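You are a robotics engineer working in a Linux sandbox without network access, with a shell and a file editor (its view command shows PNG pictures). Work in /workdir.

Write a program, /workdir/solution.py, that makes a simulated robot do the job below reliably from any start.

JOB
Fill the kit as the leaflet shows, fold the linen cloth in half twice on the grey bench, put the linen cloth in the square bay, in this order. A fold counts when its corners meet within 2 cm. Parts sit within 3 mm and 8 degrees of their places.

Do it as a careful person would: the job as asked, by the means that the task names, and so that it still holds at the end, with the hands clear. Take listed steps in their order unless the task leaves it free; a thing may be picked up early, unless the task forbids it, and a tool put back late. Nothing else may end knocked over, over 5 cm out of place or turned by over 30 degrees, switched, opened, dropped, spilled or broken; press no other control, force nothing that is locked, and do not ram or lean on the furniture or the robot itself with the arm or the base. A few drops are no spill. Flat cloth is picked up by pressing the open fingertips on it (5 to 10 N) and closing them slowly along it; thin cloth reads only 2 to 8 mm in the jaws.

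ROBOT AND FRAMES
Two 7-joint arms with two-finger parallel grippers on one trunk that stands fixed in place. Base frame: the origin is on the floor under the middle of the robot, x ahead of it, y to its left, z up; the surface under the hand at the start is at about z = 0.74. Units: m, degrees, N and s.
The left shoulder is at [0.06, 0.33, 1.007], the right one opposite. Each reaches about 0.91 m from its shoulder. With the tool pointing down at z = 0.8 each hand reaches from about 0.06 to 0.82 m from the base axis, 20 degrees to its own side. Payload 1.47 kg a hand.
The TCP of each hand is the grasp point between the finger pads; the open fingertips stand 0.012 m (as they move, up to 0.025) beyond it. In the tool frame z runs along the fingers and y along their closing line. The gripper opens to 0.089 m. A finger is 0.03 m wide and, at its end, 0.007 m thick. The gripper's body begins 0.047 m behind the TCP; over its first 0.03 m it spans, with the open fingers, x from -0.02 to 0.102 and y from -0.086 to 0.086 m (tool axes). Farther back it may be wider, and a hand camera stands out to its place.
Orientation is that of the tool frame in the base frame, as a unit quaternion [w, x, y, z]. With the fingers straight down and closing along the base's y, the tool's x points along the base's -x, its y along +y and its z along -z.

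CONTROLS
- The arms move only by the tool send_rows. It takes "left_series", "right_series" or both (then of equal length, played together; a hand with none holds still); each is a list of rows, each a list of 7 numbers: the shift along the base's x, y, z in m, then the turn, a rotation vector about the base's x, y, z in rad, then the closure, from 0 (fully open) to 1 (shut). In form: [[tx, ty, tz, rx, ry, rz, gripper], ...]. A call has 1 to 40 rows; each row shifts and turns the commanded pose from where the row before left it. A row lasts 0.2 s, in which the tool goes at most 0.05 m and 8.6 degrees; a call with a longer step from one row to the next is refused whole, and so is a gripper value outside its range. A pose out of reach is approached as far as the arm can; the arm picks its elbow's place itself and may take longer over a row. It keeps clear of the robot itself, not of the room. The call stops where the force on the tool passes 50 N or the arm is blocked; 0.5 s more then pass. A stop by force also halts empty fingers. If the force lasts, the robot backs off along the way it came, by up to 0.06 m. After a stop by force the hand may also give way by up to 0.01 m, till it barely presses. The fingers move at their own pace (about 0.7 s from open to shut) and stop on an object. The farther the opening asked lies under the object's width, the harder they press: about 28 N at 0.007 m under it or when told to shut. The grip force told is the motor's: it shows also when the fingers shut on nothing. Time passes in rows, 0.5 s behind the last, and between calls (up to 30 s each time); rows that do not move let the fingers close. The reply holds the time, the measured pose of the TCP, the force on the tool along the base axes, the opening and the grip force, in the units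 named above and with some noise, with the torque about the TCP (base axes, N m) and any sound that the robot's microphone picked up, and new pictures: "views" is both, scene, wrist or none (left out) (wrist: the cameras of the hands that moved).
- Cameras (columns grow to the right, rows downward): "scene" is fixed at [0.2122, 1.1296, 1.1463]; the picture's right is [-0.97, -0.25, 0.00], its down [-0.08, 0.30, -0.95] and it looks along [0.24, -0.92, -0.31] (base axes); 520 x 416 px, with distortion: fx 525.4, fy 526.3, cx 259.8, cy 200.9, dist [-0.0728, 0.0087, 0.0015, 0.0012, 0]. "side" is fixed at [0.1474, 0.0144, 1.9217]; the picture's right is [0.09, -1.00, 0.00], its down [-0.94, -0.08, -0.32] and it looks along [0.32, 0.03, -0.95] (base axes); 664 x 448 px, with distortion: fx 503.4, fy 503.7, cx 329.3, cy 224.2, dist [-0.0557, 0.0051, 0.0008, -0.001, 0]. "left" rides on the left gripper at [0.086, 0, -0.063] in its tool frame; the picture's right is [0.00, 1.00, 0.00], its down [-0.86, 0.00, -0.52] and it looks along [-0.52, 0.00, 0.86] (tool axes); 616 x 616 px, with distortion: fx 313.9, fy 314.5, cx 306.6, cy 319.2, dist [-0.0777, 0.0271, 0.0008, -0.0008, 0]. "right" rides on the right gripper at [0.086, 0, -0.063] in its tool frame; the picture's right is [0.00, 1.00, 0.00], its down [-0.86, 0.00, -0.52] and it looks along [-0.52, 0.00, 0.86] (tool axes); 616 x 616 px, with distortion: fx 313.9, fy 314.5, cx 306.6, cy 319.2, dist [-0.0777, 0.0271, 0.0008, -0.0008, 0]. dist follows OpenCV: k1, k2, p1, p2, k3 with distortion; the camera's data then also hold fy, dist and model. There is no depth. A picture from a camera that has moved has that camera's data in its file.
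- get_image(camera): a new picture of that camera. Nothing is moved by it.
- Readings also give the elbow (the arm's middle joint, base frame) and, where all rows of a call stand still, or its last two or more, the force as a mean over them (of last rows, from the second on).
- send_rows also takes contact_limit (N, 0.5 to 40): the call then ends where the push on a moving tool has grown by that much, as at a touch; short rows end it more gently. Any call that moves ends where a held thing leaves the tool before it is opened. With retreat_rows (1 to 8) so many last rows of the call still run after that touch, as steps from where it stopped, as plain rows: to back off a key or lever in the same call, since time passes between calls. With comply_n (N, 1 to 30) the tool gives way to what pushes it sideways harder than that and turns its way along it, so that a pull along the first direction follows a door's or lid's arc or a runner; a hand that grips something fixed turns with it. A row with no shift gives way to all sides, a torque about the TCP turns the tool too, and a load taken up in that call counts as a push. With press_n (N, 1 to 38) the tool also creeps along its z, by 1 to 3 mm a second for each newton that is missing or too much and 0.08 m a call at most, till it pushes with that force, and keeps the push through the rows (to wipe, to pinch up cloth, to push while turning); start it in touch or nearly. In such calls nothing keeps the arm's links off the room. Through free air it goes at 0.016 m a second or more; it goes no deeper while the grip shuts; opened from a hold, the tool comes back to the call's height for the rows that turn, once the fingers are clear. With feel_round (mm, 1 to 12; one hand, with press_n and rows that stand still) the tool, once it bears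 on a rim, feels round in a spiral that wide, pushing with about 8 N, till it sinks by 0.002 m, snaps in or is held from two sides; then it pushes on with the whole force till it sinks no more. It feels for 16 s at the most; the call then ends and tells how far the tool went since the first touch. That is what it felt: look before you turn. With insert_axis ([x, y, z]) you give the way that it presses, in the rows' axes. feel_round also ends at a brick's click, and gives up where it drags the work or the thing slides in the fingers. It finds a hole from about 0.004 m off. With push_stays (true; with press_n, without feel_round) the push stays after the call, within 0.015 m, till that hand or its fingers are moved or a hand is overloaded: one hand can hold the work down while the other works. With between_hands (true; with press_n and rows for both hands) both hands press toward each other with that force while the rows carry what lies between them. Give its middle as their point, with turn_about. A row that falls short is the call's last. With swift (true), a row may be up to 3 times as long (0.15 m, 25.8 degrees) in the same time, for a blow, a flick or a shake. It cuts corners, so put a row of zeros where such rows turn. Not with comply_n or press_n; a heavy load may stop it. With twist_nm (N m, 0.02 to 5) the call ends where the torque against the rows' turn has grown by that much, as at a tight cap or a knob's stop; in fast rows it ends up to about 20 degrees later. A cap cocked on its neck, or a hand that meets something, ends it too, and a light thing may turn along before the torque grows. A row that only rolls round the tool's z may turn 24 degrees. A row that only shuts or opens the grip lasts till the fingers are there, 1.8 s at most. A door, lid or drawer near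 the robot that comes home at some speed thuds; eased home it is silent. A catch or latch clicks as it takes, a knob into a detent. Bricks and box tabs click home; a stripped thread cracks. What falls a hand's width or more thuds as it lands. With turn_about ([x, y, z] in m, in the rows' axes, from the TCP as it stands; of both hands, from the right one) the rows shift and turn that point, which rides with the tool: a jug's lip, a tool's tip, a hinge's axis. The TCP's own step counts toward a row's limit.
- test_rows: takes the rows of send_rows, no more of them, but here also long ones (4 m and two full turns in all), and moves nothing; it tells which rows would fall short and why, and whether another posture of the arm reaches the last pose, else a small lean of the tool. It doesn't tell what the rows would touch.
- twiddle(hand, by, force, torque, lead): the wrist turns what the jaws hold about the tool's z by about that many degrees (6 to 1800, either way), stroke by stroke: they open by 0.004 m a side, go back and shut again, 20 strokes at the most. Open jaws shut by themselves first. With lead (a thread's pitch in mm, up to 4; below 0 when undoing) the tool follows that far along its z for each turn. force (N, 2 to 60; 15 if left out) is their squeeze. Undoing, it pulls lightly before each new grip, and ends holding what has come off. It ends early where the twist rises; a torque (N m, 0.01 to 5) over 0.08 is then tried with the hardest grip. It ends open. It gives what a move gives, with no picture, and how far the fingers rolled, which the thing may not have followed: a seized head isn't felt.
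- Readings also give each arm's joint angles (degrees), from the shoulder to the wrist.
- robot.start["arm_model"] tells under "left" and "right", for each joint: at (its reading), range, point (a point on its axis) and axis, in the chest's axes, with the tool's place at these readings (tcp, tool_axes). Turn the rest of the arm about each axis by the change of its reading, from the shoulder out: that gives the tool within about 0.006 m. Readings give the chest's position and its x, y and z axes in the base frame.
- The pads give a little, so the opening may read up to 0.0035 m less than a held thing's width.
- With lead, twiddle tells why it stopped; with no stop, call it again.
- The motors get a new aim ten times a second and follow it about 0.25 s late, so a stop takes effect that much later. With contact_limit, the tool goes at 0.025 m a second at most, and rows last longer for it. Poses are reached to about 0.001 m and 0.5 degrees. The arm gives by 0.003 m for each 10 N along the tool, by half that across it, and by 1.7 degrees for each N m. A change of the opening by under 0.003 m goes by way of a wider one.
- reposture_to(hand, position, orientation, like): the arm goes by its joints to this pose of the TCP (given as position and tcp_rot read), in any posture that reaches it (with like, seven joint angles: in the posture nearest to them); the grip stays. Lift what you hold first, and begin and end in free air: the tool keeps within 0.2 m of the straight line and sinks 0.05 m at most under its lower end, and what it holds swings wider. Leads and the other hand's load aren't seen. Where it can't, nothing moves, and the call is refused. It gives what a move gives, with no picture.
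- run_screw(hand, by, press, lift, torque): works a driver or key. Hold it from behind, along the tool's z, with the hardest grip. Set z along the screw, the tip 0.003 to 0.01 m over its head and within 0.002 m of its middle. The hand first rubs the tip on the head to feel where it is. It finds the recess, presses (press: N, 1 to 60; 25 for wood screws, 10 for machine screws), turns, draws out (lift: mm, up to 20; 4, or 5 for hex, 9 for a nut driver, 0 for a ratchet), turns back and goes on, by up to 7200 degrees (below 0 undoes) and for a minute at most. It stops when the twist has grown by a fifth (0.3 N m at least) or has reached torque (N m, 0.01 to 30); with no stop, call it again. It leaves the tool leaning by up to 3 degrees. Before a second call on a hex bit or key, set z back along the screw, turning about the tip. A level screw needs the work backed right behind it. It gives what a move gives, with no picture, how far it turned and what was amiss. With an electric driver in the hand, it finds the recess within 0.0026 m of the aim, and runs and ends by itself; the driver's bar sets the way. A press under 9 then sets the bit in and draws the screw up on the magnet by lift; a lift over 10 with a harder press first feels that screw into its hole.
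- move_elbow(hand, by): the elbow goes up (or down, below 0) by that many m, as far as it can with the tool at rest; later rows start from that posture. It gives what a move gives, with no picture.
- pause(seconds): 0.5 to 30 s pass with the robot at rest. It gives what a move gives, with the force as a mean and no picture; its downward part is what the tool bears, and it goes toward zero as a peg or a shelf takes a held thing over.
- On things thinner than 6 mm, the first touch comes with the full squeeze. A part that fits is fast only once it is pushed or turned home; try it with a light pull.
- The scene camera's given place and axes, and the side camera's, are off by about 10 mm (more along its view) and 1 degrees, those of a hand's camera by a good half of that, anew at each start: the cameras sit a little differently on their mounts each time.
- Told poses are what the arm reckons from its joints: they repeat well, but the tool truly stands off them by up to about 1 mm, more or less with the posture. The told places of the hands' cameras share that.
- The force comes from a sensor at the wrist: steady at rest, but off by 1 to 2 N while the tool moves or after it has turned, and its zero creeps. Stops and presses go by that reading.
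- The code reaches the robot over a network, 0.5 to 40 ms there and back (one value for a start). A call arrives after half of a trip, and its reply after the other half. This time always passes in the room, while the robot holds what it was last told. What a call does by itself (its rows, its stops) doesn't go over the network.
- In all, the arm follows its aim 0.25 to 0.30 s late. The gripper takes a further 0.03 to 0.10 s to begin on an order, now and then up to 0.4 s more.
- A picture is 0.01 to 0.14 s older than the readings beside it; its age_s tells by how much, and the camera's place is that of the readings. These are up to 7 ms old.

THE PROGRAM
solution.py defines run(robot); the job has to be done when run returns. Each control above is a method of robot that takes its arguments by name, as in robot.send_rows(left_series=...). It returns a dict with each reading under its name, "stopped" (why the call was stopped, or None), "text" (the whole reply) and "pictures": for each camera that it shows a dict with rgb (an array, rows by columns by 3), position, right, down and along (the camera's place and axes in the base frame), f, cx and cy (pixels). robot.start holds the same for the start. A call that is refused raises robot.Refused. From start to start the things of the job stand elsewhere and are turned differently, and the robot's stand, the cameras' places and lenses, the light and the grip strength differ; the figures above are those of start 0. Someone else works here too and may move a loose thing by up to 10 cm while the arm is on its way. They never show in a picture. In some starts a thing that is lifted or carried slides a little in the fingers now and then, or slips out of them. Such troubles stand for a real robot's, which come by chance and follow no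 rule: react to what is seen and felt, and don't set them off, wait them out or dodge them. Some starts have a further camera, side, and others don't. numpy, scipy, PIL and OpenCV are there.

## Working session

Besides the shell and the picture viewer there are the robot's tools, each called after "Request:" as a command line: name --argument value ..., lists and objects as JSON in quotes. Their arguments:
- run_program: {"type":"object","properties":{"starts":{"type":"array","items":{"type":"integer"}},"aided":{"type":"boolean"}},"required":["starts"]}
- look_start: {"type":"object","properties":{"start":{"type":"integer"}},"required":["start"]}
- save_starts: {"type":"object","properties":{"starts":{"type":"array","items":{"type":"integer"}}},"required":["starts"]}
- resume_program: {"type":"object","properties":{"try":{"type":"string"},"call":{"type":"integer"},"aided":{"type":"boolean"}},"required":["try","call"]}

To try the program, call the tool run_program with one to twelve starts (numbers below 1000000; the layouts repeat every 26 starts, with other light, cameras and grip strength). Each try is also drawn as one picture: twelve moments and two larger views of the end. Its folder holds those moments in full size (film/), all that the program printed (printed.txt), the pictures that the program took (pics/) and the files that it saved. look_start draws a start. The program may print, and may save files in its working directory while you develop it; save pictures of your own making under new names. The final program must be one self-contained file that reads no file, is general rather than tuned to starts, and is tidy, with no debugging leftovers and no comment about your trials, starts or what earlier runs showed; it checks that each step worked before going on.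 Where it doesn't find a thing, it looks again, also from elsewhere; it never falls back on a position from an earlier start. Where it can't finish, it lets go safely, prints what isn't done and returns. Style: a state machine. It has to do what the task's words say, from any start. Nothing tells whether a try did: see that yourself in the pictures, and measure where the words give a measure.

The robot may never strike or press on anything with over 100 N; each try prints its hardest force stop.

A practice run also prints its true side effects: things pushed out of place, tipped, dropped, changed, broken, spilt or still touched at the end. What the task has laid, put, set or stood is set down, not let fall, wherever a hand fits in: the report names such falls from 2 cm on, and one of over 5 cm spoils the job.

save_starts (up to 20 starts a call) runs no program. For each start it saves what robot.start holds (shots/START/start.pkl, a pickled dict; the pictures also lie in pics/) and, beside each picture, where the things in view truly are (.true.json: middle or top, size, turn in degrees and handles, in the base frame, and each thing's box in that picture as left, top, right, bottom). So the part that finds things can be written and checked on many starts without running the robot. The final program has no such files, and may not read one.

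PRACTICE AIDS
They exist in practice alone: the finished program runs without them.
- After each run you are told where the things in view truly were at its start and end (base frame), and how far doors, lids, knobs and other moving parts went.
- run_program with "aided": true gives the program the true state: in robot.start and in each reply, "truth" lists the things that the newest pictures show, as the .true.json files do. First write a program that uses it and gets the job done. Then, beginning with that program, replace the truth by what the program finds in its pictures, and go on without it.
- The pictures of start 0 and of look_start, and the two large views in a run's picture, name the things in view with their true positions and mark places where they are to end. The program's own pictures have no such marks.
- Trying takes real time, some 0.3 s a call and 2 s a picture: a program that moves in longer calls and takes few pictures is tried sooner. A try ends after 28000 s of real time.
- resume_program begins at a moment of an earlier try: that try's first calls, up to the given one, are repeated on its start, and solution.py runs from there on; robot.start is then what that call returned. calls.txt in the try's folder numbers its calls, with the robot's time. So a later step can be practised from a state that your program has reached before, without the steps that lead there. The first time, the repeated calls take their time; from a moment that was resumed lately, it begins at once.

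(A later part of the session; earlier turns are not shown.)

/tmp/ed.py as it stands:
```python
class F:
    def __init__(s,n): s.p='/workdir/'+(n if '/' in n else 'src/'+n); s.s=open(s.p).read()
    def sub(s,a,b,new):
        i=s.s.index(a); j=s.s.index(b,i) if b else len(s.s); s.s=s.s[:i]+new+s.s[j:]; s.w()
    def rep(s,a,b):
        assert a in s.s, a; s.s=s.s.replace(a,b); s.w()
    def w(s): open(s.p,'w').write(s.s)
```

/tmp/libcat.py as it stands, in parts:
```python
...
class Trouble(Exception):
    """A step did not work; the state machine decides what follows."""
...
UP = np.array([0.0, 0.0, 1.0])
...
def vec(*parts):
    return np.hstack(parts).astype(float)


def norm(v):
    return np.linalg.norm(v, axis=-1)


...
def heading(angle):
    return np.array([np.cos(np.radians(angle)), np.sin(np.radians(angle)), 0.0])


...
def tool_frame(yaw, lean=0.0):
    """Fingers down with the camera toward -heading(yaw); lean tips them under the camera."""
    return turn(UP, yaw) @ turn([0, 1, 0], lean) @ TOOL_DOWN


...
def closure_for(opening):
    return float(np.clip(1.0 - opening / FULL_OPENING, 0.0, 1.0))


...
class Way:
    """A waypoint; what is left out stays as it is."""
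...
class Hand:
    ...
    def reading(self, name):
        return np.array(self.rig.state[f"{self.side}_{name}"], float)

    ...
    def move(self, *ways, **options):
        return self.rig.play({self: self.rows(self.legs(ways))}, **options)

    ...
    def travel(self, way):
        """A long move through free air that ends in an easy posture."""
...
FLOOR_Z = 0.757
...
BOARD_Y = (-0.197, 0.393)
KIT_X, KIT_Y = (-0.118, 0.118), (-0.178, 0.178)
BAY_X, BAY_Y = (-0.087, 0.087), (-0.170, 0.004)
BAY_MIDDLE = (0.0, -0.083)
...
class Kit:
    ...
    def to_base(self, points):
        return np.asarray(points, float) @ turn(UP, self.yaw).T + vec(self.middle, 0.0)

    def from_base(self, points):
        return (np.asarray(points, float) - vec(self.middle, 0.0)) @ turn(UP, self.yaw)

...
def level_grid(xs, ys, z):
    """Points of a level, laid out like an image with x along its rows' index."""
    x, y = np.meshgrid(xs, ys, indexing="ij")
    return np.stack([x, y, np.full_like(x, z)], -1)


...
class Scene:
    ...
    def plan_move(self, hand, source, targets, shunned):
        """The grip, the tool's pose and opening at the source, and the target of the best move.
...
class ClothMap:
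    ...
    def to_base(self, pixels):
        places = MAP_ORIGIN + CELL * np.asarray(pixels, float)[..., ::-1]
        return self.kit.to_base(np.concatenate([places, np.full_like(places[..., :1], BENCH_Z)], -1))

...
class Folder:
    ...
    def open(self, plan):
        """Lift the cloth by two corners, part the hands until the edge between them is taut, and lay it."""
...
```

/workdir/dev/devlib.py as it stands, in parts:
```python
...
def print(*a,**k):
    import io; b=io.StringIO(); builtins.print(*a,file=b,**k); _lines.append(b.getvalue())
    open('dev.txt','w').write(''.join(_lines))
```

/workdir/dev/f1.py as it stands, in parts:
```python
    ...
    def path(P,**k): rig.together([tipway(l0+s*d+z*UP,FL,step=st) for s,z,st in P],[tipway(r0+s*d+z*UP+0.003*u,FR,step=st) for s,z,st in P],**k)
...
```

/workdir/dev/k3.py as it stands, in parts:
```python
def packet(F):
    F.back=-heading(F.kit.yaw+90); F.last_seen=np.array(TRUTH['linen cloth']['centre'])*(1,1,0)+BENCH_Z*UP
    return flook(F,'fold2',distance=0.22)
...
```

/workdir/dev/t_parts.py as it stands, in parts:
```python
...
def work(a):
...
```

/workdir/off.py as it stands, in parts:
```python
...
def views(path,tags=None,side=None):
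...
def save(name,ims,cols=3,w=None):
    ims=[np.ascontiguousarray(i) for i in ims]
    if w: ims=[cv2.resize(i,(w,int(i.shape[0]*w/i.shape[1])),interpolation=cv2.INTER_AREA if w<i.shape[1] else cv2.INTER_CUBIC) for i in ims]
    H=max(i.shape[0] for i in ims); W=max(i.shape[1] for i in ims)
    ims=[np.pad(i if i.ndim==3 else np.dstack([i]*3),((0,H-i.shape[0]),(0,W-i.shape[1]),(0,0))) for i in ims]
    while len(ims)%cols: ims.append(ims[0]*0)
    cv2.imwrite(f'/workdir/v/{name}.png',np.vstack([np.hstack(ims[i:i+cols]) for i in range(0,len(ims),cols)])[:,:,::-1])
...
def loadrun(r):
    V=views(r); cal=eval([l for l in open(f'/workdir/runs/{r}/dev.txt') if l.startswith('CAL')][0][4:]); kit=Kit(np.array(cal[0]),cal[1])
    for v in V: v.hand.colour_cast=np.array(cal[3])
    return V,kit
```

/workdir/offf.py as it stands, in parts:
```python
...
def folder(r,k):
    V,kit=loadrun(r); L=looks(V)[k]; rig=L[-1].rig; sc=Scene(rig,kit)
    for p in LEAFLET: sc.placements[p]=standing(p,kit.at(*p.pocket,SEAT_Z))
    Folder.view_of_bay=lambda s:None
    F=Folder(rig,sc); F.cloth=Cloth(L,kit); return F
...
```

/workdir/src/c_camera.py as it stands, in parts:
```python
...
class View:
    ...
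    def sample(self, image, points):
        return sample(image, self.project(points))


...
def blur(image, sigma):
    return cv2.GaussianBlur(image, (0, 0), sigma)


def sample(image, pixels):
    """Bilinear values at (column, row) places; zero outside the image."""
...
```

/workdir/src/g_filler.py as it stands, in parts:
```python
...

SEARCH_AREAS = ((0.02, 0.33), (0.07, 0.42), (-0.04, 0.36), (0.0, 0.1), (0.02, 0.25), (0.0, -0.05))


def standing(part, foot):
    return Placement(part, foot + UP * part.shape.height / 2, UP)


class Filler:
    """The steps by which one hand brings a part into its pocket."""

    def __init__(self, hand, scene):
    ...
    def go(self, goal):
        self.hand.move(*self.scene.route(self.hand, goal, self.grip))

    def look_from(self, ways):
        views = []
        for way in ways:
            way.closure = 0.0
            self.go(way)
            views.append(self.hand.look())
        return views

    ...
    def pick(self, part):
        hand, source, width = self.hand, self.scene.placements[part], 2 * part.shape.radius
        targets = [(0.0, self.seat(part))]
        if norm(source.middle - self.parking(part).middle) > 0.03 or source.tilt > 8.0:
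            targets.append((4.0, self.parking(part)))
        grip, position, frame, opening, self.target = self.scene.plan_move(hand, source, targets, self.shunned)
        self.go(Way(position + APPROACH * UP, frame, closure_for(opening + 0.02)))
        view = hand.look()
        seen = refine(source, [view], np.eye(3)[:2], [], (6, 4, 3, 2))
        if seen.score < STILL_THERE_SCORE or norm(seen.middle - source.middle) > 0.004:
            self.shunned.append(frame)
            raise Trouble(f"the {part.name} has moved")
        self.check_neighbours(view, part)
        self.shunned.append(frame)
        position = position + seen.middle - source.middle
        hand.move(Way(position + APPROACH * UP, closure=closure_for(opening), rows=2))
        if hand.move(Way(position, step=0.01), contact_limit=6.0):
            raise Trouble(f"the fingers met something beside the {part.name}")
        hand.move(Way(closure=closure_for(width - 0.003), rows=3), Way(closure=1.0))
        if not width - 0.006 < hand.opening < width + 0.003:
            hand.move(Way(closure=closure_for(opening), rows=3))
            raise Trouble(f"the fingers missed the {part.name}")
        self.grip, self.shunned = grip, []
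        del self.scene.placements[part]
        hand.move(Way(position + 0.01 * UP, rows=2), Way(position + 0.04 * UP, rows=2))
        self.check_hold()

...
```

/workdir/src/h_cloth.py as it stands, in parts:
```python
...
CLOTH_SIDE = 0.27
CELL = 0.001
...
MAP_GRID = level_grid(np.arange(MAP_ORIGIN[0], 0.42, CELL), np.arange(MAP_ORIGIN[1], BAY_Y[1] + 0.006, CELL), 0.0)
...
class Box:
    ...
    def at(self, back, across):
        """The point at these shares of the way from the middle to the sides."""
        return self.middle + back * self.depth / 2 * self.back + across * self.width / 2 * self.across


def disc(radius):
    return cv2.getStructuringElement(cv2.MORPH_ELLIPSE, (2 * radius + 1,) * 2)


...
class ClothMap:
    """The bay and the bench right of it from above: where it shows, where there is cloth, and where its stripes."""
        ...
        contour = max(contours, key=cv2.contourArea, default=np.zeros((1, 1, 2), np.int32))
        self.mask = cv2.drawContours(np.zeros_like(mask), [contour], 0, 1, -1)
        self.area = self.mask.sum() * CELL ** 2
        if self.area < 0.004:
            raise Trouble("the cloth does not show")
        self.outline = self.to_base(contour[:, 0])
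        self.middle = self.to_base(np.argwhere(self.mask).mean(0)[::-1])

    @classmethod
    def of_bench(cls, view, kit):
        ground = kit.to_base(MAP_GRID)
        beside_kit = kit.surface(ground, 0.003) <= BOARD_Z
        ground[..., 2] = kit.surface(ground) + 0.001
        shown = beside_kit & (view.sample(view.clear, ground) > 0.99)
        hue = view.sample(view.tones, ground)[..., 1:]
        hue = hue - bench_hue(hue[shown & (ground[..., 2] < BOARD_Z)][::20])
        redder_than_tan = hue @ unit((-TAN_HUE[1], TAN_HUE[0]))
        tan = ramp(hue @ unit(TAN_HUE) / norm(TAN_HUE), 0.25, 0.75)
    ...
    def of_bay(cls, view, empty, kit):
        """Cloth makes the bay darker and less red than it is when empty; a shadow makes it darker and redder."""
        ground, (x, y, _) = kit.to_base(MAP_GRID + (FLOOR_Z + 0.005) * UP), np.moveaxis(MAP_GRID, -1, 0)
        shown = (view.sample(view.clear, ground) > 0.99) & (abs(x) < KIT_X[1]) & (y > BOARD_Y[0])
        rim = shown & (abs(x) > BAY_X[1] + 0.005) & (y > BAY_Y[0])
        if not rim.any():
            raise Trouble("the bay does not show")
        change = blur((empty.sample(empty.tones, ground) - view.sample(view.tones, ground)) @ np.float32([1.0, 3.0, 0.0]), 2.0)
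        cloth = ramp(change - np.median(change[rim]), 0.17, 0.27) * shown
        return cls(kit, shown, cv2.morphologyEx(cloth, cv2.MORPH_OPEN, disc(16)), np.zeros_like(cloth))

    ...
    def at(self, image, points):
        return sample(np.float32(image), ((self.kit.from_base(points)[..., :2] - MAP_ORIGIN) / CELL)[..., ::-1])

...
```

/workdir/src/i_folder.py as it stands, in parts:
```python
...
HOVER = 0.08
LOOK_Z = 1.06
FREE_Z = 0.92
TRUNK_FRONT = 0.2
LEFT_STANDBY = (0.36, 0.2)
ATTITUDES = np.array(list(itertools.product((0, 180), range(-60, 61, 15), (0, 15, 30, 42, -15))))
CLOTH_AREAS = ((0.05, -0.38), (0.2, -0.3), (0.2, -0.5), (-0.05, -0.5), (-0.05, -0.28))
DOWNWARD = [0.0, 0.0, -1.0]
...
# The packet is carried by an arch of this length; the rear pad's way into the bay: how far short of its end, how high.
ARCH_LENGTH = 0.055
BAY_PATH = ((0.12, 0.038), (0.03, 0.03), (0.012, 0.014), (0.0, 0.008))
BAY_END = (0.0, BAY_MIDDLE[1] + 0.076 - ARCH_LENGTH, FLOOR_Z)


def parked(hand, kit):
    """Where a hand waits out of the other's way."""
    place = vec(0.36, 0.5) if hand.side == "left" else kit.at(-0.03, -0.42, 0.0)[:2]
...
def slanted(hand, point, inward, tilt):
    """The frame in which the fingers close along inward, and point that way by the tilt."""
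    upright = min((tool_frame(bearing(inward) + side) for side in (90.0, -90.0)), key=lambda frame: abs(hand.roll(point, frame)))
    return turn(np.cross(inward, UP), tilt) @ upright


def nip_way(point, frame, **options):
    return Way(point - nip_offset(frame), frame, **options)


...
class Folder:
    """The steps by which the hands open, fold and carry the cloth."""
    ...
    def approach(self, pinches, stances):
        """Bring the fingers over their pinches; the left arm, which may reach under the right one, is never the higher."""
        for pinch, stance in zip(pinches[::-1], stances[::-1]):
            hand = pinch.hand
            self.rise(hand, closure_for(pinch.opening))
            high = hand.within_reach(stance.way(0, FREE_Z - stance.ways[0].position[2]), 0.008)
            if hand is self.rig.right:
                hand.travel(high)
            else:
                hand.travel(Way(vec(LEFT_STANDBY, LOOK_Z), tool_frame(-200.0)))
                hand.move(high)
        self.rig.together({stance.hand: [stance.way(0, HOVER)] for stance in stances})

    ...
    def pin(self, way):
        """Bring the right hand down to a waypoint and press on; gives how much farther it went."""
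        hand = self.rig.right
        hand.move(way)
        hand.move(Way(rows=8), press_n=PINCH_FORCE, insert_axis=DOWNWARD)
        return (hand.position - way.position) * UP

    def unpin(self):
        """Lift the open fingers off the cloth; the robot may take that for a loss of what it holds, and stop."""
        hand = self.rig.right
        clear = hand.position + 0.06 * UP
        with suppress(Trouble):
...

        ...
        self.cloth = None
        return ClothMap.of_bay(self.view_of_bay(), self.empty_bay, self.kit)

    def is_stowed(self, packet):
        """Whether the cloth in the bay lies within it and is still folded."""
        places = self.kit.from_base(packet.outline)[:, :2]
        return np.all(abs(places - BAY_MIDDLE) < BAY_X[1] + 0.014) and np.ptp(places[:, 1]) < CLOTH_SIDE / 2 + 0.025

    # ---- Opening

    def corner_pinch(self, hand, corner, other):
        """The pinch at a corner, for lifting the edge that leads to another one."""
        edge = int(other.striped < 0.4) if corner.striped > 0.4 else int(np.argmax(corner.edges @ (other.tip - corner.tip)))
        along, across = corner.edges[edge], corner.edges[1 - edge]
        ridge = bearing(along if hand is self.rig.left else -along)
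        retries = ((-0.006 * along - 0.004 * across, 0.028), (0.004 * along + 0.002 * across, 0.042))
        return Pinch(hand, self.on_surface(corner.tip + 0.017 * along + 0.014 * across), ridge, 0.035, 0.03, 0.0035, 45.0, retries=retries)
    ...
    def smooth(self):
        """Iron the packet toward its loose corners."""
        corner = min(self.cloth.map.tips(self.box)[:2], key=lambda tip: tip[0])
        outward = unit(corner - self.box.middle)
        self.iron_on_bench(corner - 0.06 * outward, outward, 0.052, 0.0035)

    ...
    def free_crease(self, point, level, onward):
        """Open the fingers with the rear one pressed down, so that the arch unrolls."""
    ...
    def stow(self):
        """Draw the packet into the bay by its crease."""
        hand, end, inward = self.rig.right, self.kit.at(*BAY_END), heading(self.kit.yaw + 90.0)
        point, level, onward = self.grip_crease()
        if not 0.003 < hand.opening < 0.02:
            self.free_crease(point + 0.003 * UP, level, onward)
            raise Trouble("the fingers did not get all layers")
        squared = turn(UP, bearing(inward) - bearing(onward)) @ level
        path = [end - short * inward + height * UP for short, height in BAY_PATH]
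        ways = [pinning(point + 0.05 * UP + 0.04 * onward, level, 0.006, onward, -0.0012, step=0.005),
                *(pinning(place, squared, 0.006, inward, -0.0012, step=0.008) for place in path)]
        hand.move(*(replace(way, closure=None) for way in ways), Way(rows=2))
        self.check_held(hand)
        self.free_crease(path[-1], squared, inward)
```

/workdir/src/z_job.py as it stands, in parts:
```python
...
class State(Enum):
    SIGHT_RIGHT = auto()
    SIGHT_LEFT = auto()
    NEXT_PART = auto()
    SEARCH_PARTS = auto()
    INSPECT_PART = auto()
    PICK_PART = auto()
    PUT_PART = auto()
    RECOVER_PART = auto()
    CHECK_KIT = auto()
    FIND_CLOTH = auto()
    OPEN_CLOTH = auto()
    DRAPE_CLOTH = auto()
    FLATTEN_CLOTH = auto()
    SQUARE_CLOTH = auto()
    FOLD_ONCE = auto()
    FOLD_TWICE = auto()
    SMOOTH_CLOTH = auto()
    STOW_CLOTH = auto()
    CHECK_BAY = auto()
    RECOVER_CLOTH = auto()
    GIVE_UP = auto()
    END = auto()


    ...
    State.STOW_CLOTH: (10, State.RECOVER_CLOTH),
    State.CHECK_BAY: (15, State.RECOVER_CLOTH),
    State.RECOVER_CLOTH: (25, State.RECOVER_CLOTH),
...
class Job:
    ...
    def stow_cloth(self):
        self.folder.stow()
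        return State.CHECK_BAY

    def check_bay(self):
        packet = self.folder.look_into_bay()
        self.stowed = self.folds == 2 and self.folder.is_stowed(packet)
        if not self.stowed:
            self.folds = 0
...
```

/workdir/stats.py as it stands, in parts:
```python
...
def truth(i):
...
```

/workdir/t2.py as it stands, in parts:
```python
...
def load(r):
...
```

```bash
cd /workdir; ls runs/120_start69 runs/120_start69/film | head -40; awk '$2>315 && $2<350' runs/120_start69/calls.txt | tr '\n' ';' | cut -c1-900; echo; grep smooth runs/119_start69/dev.txt runs/119_start43/dev.txt;  cat > /tmp/v.py <<'E'
from off import *
ims=[]
for r in ('120_start69','119_start43'):
    V=views(r,tags=['find_cloth','smooth_cloth'])
    ims+=[v.rgb for v in V[-7:]][1:2]+[V[-4].rgb]+[v.rgb for v in V[-3:]][:2]
save('a',ims,4,420)
E
./py /tmp/v.py
```

```text
runs/120_start69:
calls.txt
dev.txt
film
film.png
log.pkl
pics
printed.txt
solution.py

runs/120_start69/film:
00_0s.png
01_18s.png
02_35s.png
03_56s.png
04_98s.png
05_119s.png
06_154s.png
07_184s.png
08_221s.png
09_265s.png
10_312s.png
11_355s.png
155 315.6 s pause;156 315.6 s get_image;157 317.8 s reposture_to;158 318.9 s pause;159 318.9 s get_image;160 320.7 s send_rows;161 325.6 s reposture_to;162 326.6 s send_rows;163 327.6 s pause;164 327.6 s get_image;165 329.1 s send_rows;166 331.1 s send_rows;167 333.2 s send_rows;168 334.7 s send_rows;169 336.1 s send_rows;170 337.1 s send_rows;171 338.0 s send_rows;172 338.9 s send_rows;173 341.5 s send_rows;174 343.8 s send_rows;175 344.5 s send_rows;176 345.7 s send_rows;177 347.8 s reposture_to;178 348.8 s pause;179 348.8 s get_image;

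runs/119_start69/dev.txt:287 smooth_cloth
runs/119_start43/dev.txt:291 smooth_cloth
```

View /workdir/v/a.png

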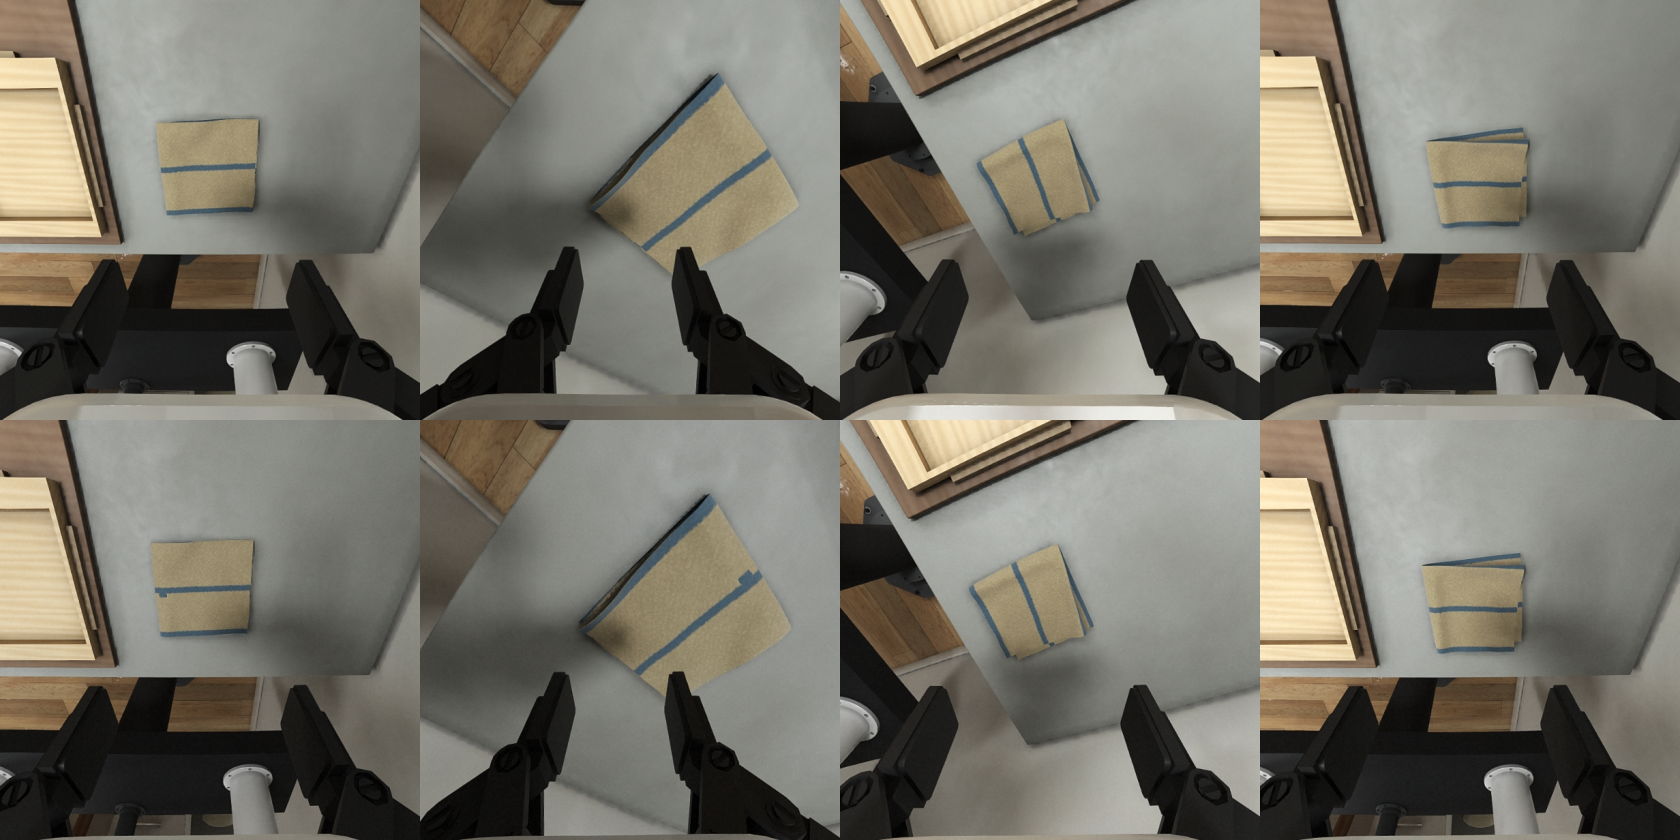

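```bash
cd /workdir; cat > /tmp/j.py <<'E'
import pickle,glob,numpy as np,re
for r in sorted(glob.glob('/workdir/runs/11[89]_*')+glob.glob('/workdir/runs/120_*')):
    try: L=pickle.load(open(r+'/log.pkl','rb'))
    except Exception: continue
    T=open(r+'/dev.txt').read().split('\n')
    P=[l.split()[1] for l in T if 'PACKET' in l][:2]
    C=np.array([float(l.split()[1]) for l in open(r+'/calls.txt') if l[0].isdigit()])
    for i,e in enumerate(L):
        if e['tag']=='smooth_cloth':
            s=e['state']; k=np.searchsorted(C,s['t']+0.2)
            a,b=(np.array(x['truth']['linen cloth']['own_corners']) for x in (e,L[i+1]))
            print(r[-11:].replace('start',''),P[-1],np.round(s['right_joint angles'][:3]).astype(int),np.round(np.diff(C[k-1:k+10]),1),np.round((b-a)[:,:2]*1000).astype(int)[[0,3]].tolist()); break
E
python3 /tmp/j.py
```

```text
118_27 141x145 [-11 -13  22] [1.5 2.  2.2 1.  0.9 1.  1.5 1.  2.6 2.4] [[-1, -2], [-3, -4]]
118_31 140x139 [ -1 -10  19] [1.6 1.9 2.2 1.  0.9 1.  0.9 1.5 2.5 2.4] [[-4, -3], [-3, -2]]
118_42 141x141 [-8 -1 -4] [1.5 2.  2.2 1.5 1.  1.  1.5 1.  2.5 2.4] [[-7, -7], [-9, -10]]
118_46 140x140 [-1  4  3] [1.6 1.9 2.2 1.  1.  0.9 1.1 1.  2.5 2.5] [[0, -1], [-3, -1]]
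118_48 141x139 [-18  -2   0] [1.6 2.  2.2 0.9 1.  1.  1.  1.5 2.6 2.4] [[-1, -2], [-2, -2]]
118_57 141x143 [  0 -13  20] [1.6 1.9 2.7 0.9 1.5 1.5 0.9 1.  2.5 2.3] [[-4, -4], [-6, -5]]
118_64 144x140 [-11 -15  23] [1.6 1.9 2.1 1.  1.5 0.9 0.9 1.  2.5 2.3] [[-3, -3], [-6, -4]]
118_65 141x144 [-2 -2 18] [1.6 1.9 2.2 0.9 1.5 1.  0.9 1.  2.5 2.4] [[-13, -11], [-14, -14]]
118_66 142x142 [  4 -13  -2] [1.6 1.9 2.2 0.9 1.  1.  0.9 1.  2.6 2.3] [[-1, -1], [-2, -1]]
118_69 139x144 [0 6 9] [1.5 1.9 2.1 1.  1.5 0.9 1.  1.  2.6 2.3] [[-15, -20], [-20, -19]]
118_72 141x139 [-2  5  3] [1.7 2.  2.1 1.  1.  1.5 1.6 1.5 2.6 2.4] [[-4, -5], [-8, -6]]
119_27 140x141 [-12 -13  23] [1.6 1.9 2.2 1.  0.9 1.  1.  1.  2.5 2.4] [[-4, -4], [-10, -11]]
119_31 140x140 [ -3 -12  22] [1.7 2.  2.1 1.  0.9 1.  0.9 1.  2.5 2.4] [[-2, -1], [-2, -2]]
119_38 141x141 [-11 -12  23] [1.5 2.  2.1 1.  0.9 1.5 1.5 1.5 2.5 2.3] [[-4, -5], [-6, -7]]
119_42 140x139 [-10  -6  -2] [1.6 2.  2.2 0.9 1.6 1.5 1.  1.5 2.6 2.4] [[-4, -3], [-5, -4]]
119_43 142x154 [0 6 9] [1.6 1.9 2.2 1.6 0.9 1.  1.  0.9 2.6 2.4] [[-16, -24], [-33, -13]]
119_46 142x147 [2 3 0] [1.5 2.  2.2 0.9 1.7 1.  1.5 1.  2.5 2.4] [[-17, -24], [-23, -26]]
119_57 141x142 [ -4 -10  22] [1.5 2.  2.1 1.4 1.  0.9 1.5 0.9 2.6 2.3] [[-4, -6], [-4, -7]]
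119_64 142x139 [-12 -13  23] [1.6 1.9 2.2 0.9 0.9 1.  0.9 0.9 2.6 2.3] [[-4, -4], [-6, -4]]
119_65 142x141 [ 1 -2 16] [1.5 2.  2.1 1.  0.9 1.  0.9 1.5 2.6 2.3] [[-3, -4], [-10, -11]]
119_66 141x141 [  4 -13  -2] [1.5 2.  2.1 1.  1.  0.9 1.  1.  2.5 2.4] [[-1, -1], [-3, -4]]
119_69 141x140 [1 6 7] [1.6 1.9 2.1 1.  0.9 1.  1.4 0.9 2.6 2.3] [[-5, -5], [-7, -6]]
120_27 139x147 [-12 -14  23] [1.6 1.9 2.2 1.  0.9 1.  1.5 1.  2.6 2.4] [[-3, -4], [-5, -5]]
120_31 140x142 [ -4 -10  21] [1.6 1.9 2.2 0.9 1.  1.  0.9 1.  2.5 2.4] [[-5, -4], [-4, -4]]
120_38 140x142 [-12 -13  22] [1.6 1.9 2.1 1.  0.9 1.5 1.5 1.5 2.6 2.3] [[-2, -4], [-4, -7]]
120_42 140x145 [-10  -2  -4] [1.6 2.  3.1 0.9 1.  1.  1.  1.5 2.6 2.3] [[-4, -3], [-5, -3]]
120_46 141x141 [-3  6  4] [1.8 1.9 2.2 1.  0.9 1.  1.  0.9 2.6 2.4] [[0, -2], [-4, -3]]
120_64 140x142 [-11 -14  23] [1.5 1.9 2.2 0.9 0.9 1.  0.9 1.  2.5 2.3] [[-6, -4], [-8, -6]]
120_65 142x143 [-3 -2 19] [1.5 2.  2.1 1.  1.5 0.9 1.  0.9 2.6 2.3] [[-2, -3], [-3, -5]]
120_66 140x141 [  2 -13  -1] [1.5 2.  2.2 0.9 1.  0.9 1.  1.  2.5 2.4] [[-1, -1], [-1, -2]]
120_69 142x154 [0 6 8] [1.5 2.  2.1 1.5 1.4 1.  0.9 0.9 2.6 2.3] [[-14, -21], [-29, -12]]
```

```bash
cd /workdir; cat off.py | head -60; cat > /tmp/v.py <<'E'
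from off import *
import glob,os
ims=[]
for r in ['118_start69','119_start69','119_start42','119_start38','118_start72','118_start42','120_start27','120_start46','120_start65','120_start42','120_start38','119_start27']:
    V,kit=loadrun(r)
    import pickle
    L=pickle.load(open(f'runs/{r}/log.pkl','rb'))
    idx=[i for i,e in enumerate(L) if abs(e['state']['right_opening']-0.0887)<0.003 and e['tag'] in('stow_cloth','check_bay')]
    e0=[i for i,e in enumerate(L) if e['tag'].startswith('sight')][-1]
    v,e=V[idx[-1]],V[e0]
    g=kit.to_base(level_grid(np.arange(-0.125,0.125,0.001),np.arange(-0.23,0.02,0.001),FLOOR_Z+0.005))
    a=np.uint8(v.sample(np.float32(v.rgb),g)); b=np.uint8(e.sample(np.float32(e.rgb),g))
    d=blur(e.sample(e.tones,g)-v.sample(v.tones,g),1.5)
    ims+=[a,np.uint8(np.clip(128+d[...,[0,0,0]]*200,0,255)),np.uint8(np.clip(128+d[...,[1,1,1]]*900,0,255)),np.uint8(np.clip(128+d[...,[2,2,2]]*900,0,255))]
save('a',ims,8,220)
E
./py /tmp/v.py; grep -n "def tones" -B2 -A12 src/c_camera.py
```

```text
# offline helpers: load library and logged views
import pickle,glob,cv2,numpy as np,types,sys
src=''.join(open(f).read() for f in sorted(glob.glob('/workdir/src/*.py')))
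open('/tmp/libcat.py','w').write(src)
sys.path.insert(0,'/tmp'); sys.dont_write_bytecode=True
from libcat import *
np.set_printoptions(precision=4,suppress=True,linewidth=200)
class FakeRig(Rig):
    def __init__(s,state):
        s.state=state; s.left,s.right=Hand(s,'left'),Hand(s,'right')
def views(path,tags=None,side=None):
    if not path.endswith('.pkl'): path=f'/workdir/runs/{path}/log.pkl'
    out=[]
    for l in pickle.load(open(path,'rb')):
        if tags and l['tag'] not in tags: continue
        if side and l['side']!=side: continue
        rig=FakeRig(l['state']); h=getattr(rig,l['side']); h.mount_error=l['err']
        pic=dict(l['pic']); pic['rgb']=cv2.imdecode(pic['png'],1)
        v=View(pic,h); v.truth=l['truth']; v.tag=l['tag']; v.rig=rig; out.append(v)
    return out
def save(name,ims,cols=3,w=None):
    ims=[np.ascontiguousarray(i) for i in ims]
    if w: ims=[cv2.resize(i,(w,int(i.shape[0]*w/i.shape[1])),interpolation=cv2.INTER_AREA if w<i.shape[1] else cv2.INTER_CUBIC) for i in ims]
    H=max(i.shape[0] for i in ims); W=max(i.shape[1] for i in ims)
    ims=[np.pad(i if i.ndim==3 else np.dstack([i]*3),((0,H-i.shape[0]),(0,W-i.shape[1]),(0,0))) for i in ims]
    while len(ims)%cols: ims.append(ims[0]*0)
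    cv2.imwrite(f'/workdir/v/{name}.png',np.vstack([np.hstack(ims[i:i+cols]) for i in range(0,len(ims),cols)])[:,:,::-1])
import os
def calibrated(run,tags=None):
    """left views of a survey run with calibration applied"""
    f=f'/workdir/runs/{run}/cal.pkl'
    V=views(run,side='left')
    if os.path.exists(f): mid,yaw,err=pickle.load(open(f,'rb')); kit=Kit(mid,yaw)
    else:
        W=[v for v in V if v.tag in('over','lkit')]; K=np.array(W[1].truth['class kit']['centre'])
        kit,err=calibrate(W,K+[0,0.09,0]); pickle.dump((kit.middle,kit.yaw,err),open(f,'wb'))
    T={}
    for v in V: v.calibrate(err); T.update(v.truth)
    cast=colour_cast([v for v in V if v.tag=='lkit'],kit)
    for v in V: v.hand.colour_cast=cast
    return [v for v in V if not tags or v.tag in tags],kit,T

def draw(v,pls,scale=1,im=None):
    if im is None: im=cv2.resize(v.rgb,None,fx=scale,fy=scale,interpolation=cv2.INTER_CUBIC)
    for p in pls:
        if p is None: continue
        pts,_,sh=outline(p.part.shape,p.middle,p.axis,v)
        for q in v.project(pts[sh]): cv2.circle(im,tuple(((q+0.5)*scale-0.5).round().astype(int)),1 if scale>1 else 0,(0,255,0),-1)
    return im

def logged(run):
    """views of a Job run with calibration and cast as the program had them, and the kit"""
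    V=views(run); K=None
    W=[v for v in V if v.tag.startswith('find_kit') and v.hand.side=='left']
    f=f'/workdir/runs/{run}/cal.pkl'
    if os.path.exists(f): mid,yaw,err=pickle.load(open(f,'rb')); kit=Kit(mid,yaw)
    else:
        kit,err=calibrate(W[-5:],np.array(W[-1].truth['class kit']['centre'])+[0,0.09,0]); pickle.dump((kit.middle,kit.yaw,err),open(f,'wb'))
    for v in W: v.calibrate(err)
    cast=colour_cast(W[-5:],kit); T={}
73-
74-    @cached_property
75:    def tones(self):
76-        """The picture in tones(), less the colour cast and its general brightness."""
77-        picture = tones(self.smooth)
78-        level = np.percentile(picture[::4, ::4, 0][self.clear[::4, ::4] > 0], 65)
79-        return picture - np.float32([level, *self.hand.colour_cast])
80-
81-    def sample(self, image, points):
82-        return sample(image, self.project(points))
83-
84-
85:def tones(rgb):
86-    """Brightness and two colour axes, in which a colour cast is a mere offset."""
87-    red, green, blue = np.moveaxis(np.log(np.asarray(rgb, np.float32) + 12.0), -1, 0)
88-    return np.stack([(red + green + blue) / 3.0, 2.0 * (red - green), 2.0 * (blue - green)], -1)
89-
90-
91-def ramp(values, zero_at, one_at):
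92-    return np.clip((values - zero_at) / (one_at - zero_at), 0.0, 1.0)
93-
94-
95-def blur(image, sigma):
96-    return cv2.GaussianBlur(image, (0, 0), sigma)
97-
```

View /workdir/v/a.png

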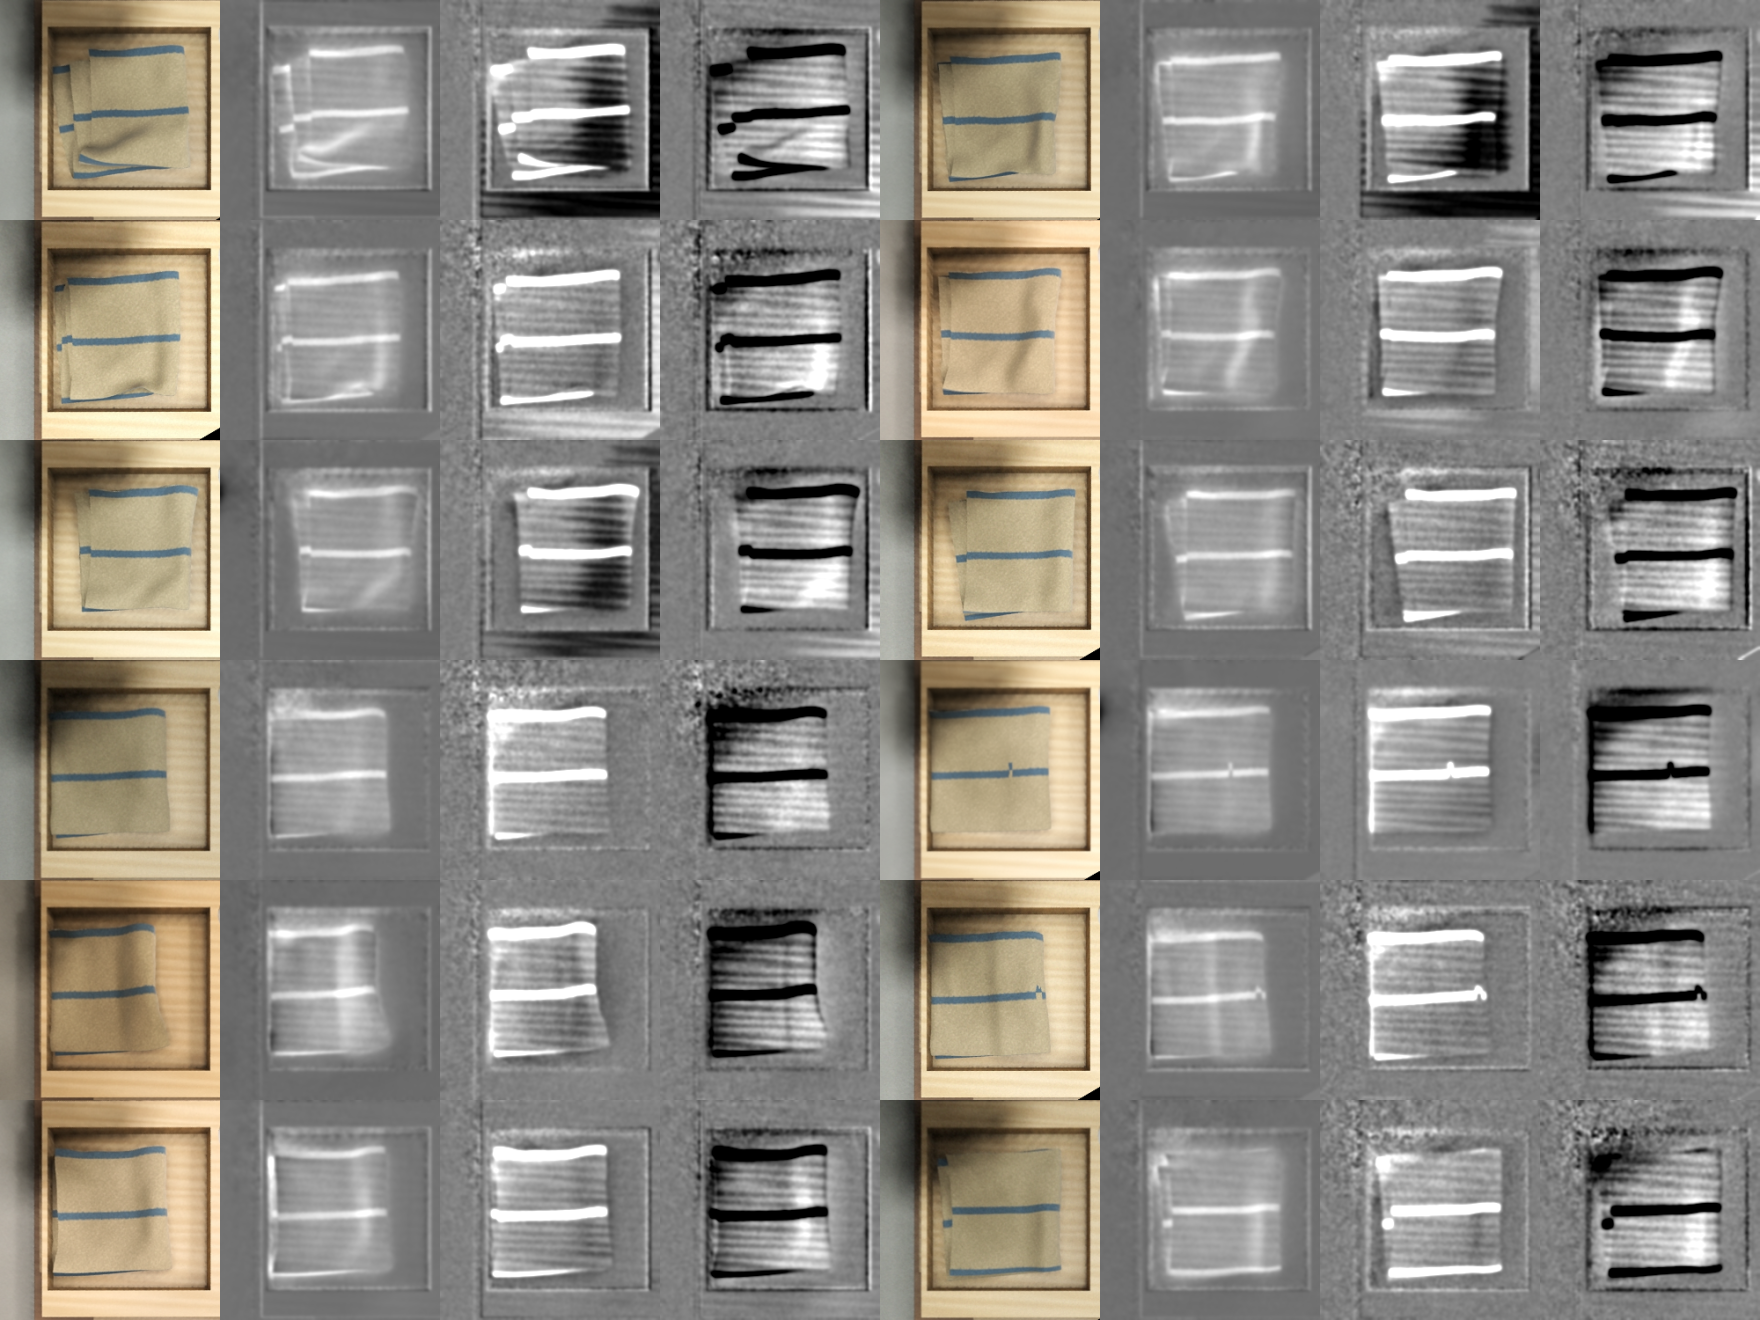

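```bash
cd /workdir; cp -r src src_bak_2050; cat > /tmp/e2.py <<'E'
from ed import F
f=F('h_cloth.py')
f.sub('''        """Cloth makes the bay darker''','''    @classmethod
    def agreed''','''        """The cloth is of the wood's colour, so it is taken to span the blue that the empty bay does not have."""
        ground, (x, y, _) = kit.to_base(MAP_GRID + (FLOOR_Z + 0.005) * UP), np.moveaxis(MAP_GRID, -1, 0)
        shown = (view.sample(view.clear, ground) > 0.99) & (abs(x) < KIT_X[1]) & (y > BOARD_Y[0])
        bluer = blur((view.sample(view.tones, ground) - empty.sample(empty.tones, ground)) @ np.float32([0.0, -1.0, 1.0]), 1.5)
        blue = cv2.morphologyEx(np.uint8(shown & (bluer > 0.6)), cv2.MORPH_OPEN, disc(2))
        if not blue.any():
            raise Trouble("the cloth does not show in the bay")
        return cls(kit, shown, cv2.fillConvexPoly(np.zeros_like(blue), cv2.convexHull(cv2.findNonZero(blue)), 1), blue)

''')
f=F('i_folder.py')
f.sub('''        """Whether the cloth in the bay lies''','''    # ---- Opening''','''        """Whether the cloth in the bay lies within it and is still folded, with its stripes straight and of half their length."""
        places = self.kit.from_base(packet.outline)[:, :2]
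        return (np.all(abs(places - BAY_MIDDLE) < BAY_X[1] + 0.016) and -0.04 < np.ptp(places[:, 1]) - CLOTH_SIDE / 2 < 0.012
                and packet.blue.any(1).sum() * CELL < 0.075)

''')
f.rep("ARCH_LENGTH = 0.055","ARCH_LENGTH = 0.072")
f.rep("""BAY_END = (0.0, BAY_MIDDLE[1] + 0.076 - ARCH_LENGTH, FLOOR_Z)
""","""BAY_END = (0.0, BAY_MIDDLE[1] + 0.076 - ARCH_LENGTH, FLOOR_Z)

# The strokes that flatten the arch and bring the loose edges up to the bay's wall: place from the bay's middle, and length.
EVENING_STROKES = (((0.0, 0.022), 0.014), ((-0.02, -0.035), 0.007))
""")
f.rep("if not 0.003 < hand.opening < 0.02:","if not 0.0026 < hand.opening < 0.02:")
f.rep("outward, 0.052, 0.0035)","outward, 0.052, 0.0045)")
f.rep("""        self.free_crease(path[-1], squared, inward)
""","""        self.free_crease(path[-1], squared, inward)

    def even_edges(self):
        \"\"\"Slide the packet in the bay against the wall, which makes its layers end flush.\"\"\"
        hand, outward = self.rig.right, heading(self.kit.yaw - 90.0)
        for place, length in EVENING_STROKES:
            point = self.kit.at(*(vec(BAY_MIDDLE) + place), FLOOR_Z + 0.007)
            level = slanted(hand, point, outward, 0.0)
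            hand.move(nip_way(point + 0.047 * UP, level, closure=closure_for(0.004), rows=4))
            self.pin(nip_way(point, level, step=0.008))
            hand.move(Way(hand.position + length * outward, step=0.003), Way(rows=3), press_n=6.0, insert_axis=DOWNWARD)
            self.unpin()
""")
f=F('z_job.py')
f.rep("    STOW_CLOTH = auto()\n","    STOW_CLOTH = auto()\n    EVEN_EDGES = auto()\n")
f.rep("""        self.folder.stow()
        return State.CHECK_BAY
""","""        self.folder.stow()
        return State.EVEN_EDGES

    def even_edges(self):
        self.folder.even_edges()
        return State.CHECK_BAY
""")
f.rep("    State.CHECK_BAY: (15","    State.EVEN_EDGES: (10, State.CHECK_BAY),\n    State.CHECK_BAY: (15")
f=F('g_filler.py')
f.rep("""    def look_from(self, ways):
        views = []
""","""    def untwist(self):
        \"\"\"Rows wind the upper arm up bit by bit; unwind it high over the bench, before a joint comes to its end.\"\"\"
        if abs(self.hand.reading("joint angles")[2]) > MOST_TWIST:
            with suppress(Trouble):
                self.go(standby())
            self.hand.travel(standby())

    def look_from(self, ways):
        self.untwist()
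        views = []
""")
f.rep("""self.scene.plan_move(hand, source, targets, self.shunned)
""","""self.scene.plan_move(hand, source, targets, self.shunned)
        self.untwist()
""")
f.rep("""(0.0, -0.05))

""","""(0.0, -0.05))
MOST_TWIST = 65.0
LOOK_Z = 1.06


def standby():
    \"\"\"Where the left hand is free of everything, between its two places of work.\"\"\"
    return Way(vec(0.36, 0.2, LOOK_Z), tool_frame(-200.0))

""")
f=F('i_folder.py')
f.rep("LOOK_Z = 1.06\n","")
f.rep("LEFT_STANDBY = (0.36, 0.2)\n","")
f.rep("Way(vec(LEFT_STANDBY, LOOK_Z), tool_frame(-200.0))","standby()")
E
PYTHONPATH=/tmp python3 /tmp/e2.py; grep -n LEFT_STANDBY src/*; cat > /tmp/v.py <<'E'
from off import *
import glob,os,pickle,types
for r in sorted(glob.glob('runs/11[89]_*')+glob.glob('runs/120_*')):
    r=r[5:]
    try: V,kit=loadrun(r)
    except Exception as e: continue
    L=pickle.load(open(f'runs/{r}/log.pkl','rb'))
    idx=[i for i,e in enumerate(L) if abs(e['state']['right_opening']-0.0887)<0.003 and e['tag'] in('stow_cloth','check_bay')]
    if not idx: continue
    e0=[i for i,e in enumerate(L) if e['tag'].startswith('sight')][-1]
    v,e=V[idx[-1]],V[e0]
    C=np.array(v.truth['linen cloth']['own_corners'])
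    try:
        p=ClothMap.of_bay(v,e,kit); P=kit.from_base(p.outline)[:,:2]-BAY_MIDDLE
        print(r,'S%.0f'%(norm(C[:,None]-C).max()*1000),Folder.is_stowed(types.SimpleNamespace(kit=kit),p),np.round(P.min(0)*1000),np.round(P.max(0)*1000),np.round(np.ptp(P,axis=0)*1000),p.blue.any(1).sum(),p.blue.sum(),'%.4f'%p.area)
    except Trouble as t: print(r,t)
E
./py /tmp/v.py
```

```text
118_start27 S22 True [-79. -71.] [ 8. 63.] [ 87. 134.] 33 2129 0.0106
118_start31 S26 True [-65. -76.] [65. 66.] [130. 142.] 45 2188 0.0144
118_start42 S28 True [-69. -60.] [79. 74.] [148. 134.] 34 2078 0.0152
118_start46 S20 True [-75. -42.] [ 8. 92.] [ 83. 134.] 31 1977 0.0102
118_start48 S19 True [-76. -72.] [12. 63.] [ 88. 135.] 36 2094 0.0106
118_start57 S24 True [-75. -68.] [74. 67.] [149. 135.] 35 2176 0.0147
118_start64 S24 True [-76. -67.] [79. 69.] [155. 136.] 44 2477 0.0170
118_start65 S21 True [-73. -62.] [ 8. 72.] [ 81. 134.] 29 1980 0.0103
118_start66 S21 True [-76. -71.] [72. 64.] [148. 135.] 39 2168 0.0147
118_start69 S47 False [-74. -88.] [77. 66.] [151. 154.] 76 2655 0.0185
118_start72 S24 True [-73. -56.] [ 8. 77.] [ 81. 133.] 27 1884 0.0099
119_start27 S25 True [-59. -82.] [74. 55.] [133. 137.] 41 1684 0.0136
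119_start31 S16 True [-72. -74.] [ 9. 43.] [ 81. 117.] 31 1820 0.0087
119_start38 S20 True [-70. -77.] [72. 57.] [142. 134.] 30 1996 0.0139
119_start42 S22 True [-67. -85.] [82. 56.] [149. 141.] 53 2331 0.0180
119_start57 S16 True [ -7. -62.] [74. 59.] [ 81. 121.] 24 1516 0.0092
119_start64 S20 True [-67. -77.] [17. 56.] [ 84. 133.] 33 2050 0.0101
119_start65 S13 True [-69. -65.] [12. 62.] [ 81. 127.] 24 2016 0.0097
119_start66 S17 True [-71. -75.] [16. 59.] [ 87. 134.] 37 2088 0.0103
119_start69 S22 True [-65. -75.] [81. 57.] [146. 132.] 34 2086 0.0142
120_start27 S11 True [-70. -92.] [77. 40.] [147. 132.] 33 2274 0.0148
120_start31 S15 True [-10. -90.] [72. 30.] [ 82. 120.] 24 1675 0.0095
120_start38 S21 True [-72. -88.] [11. 40.] [ 83. 128.] 29 2061 0.0104
120_start42 S12 True [-67. -92.] [16. 36.] [ 83. 128.] 28 2150 0.0100
120_start46 S12 True [-72. -91.] [10. 44.] [ 82. 135.] 28 2167 0.0107
120_start64 S11 True [-72. -91.] [15. 31.] [ 87. 122.] 33 2018 0.0099
120_start65 S11 True [-76. -91.] [74. 28.] [150. 119.] 39 2151 0.0136
120_start66 S12 True [-73. -92.] [20. 41.] [ 93. 133.] 48 2029 0.0101
```

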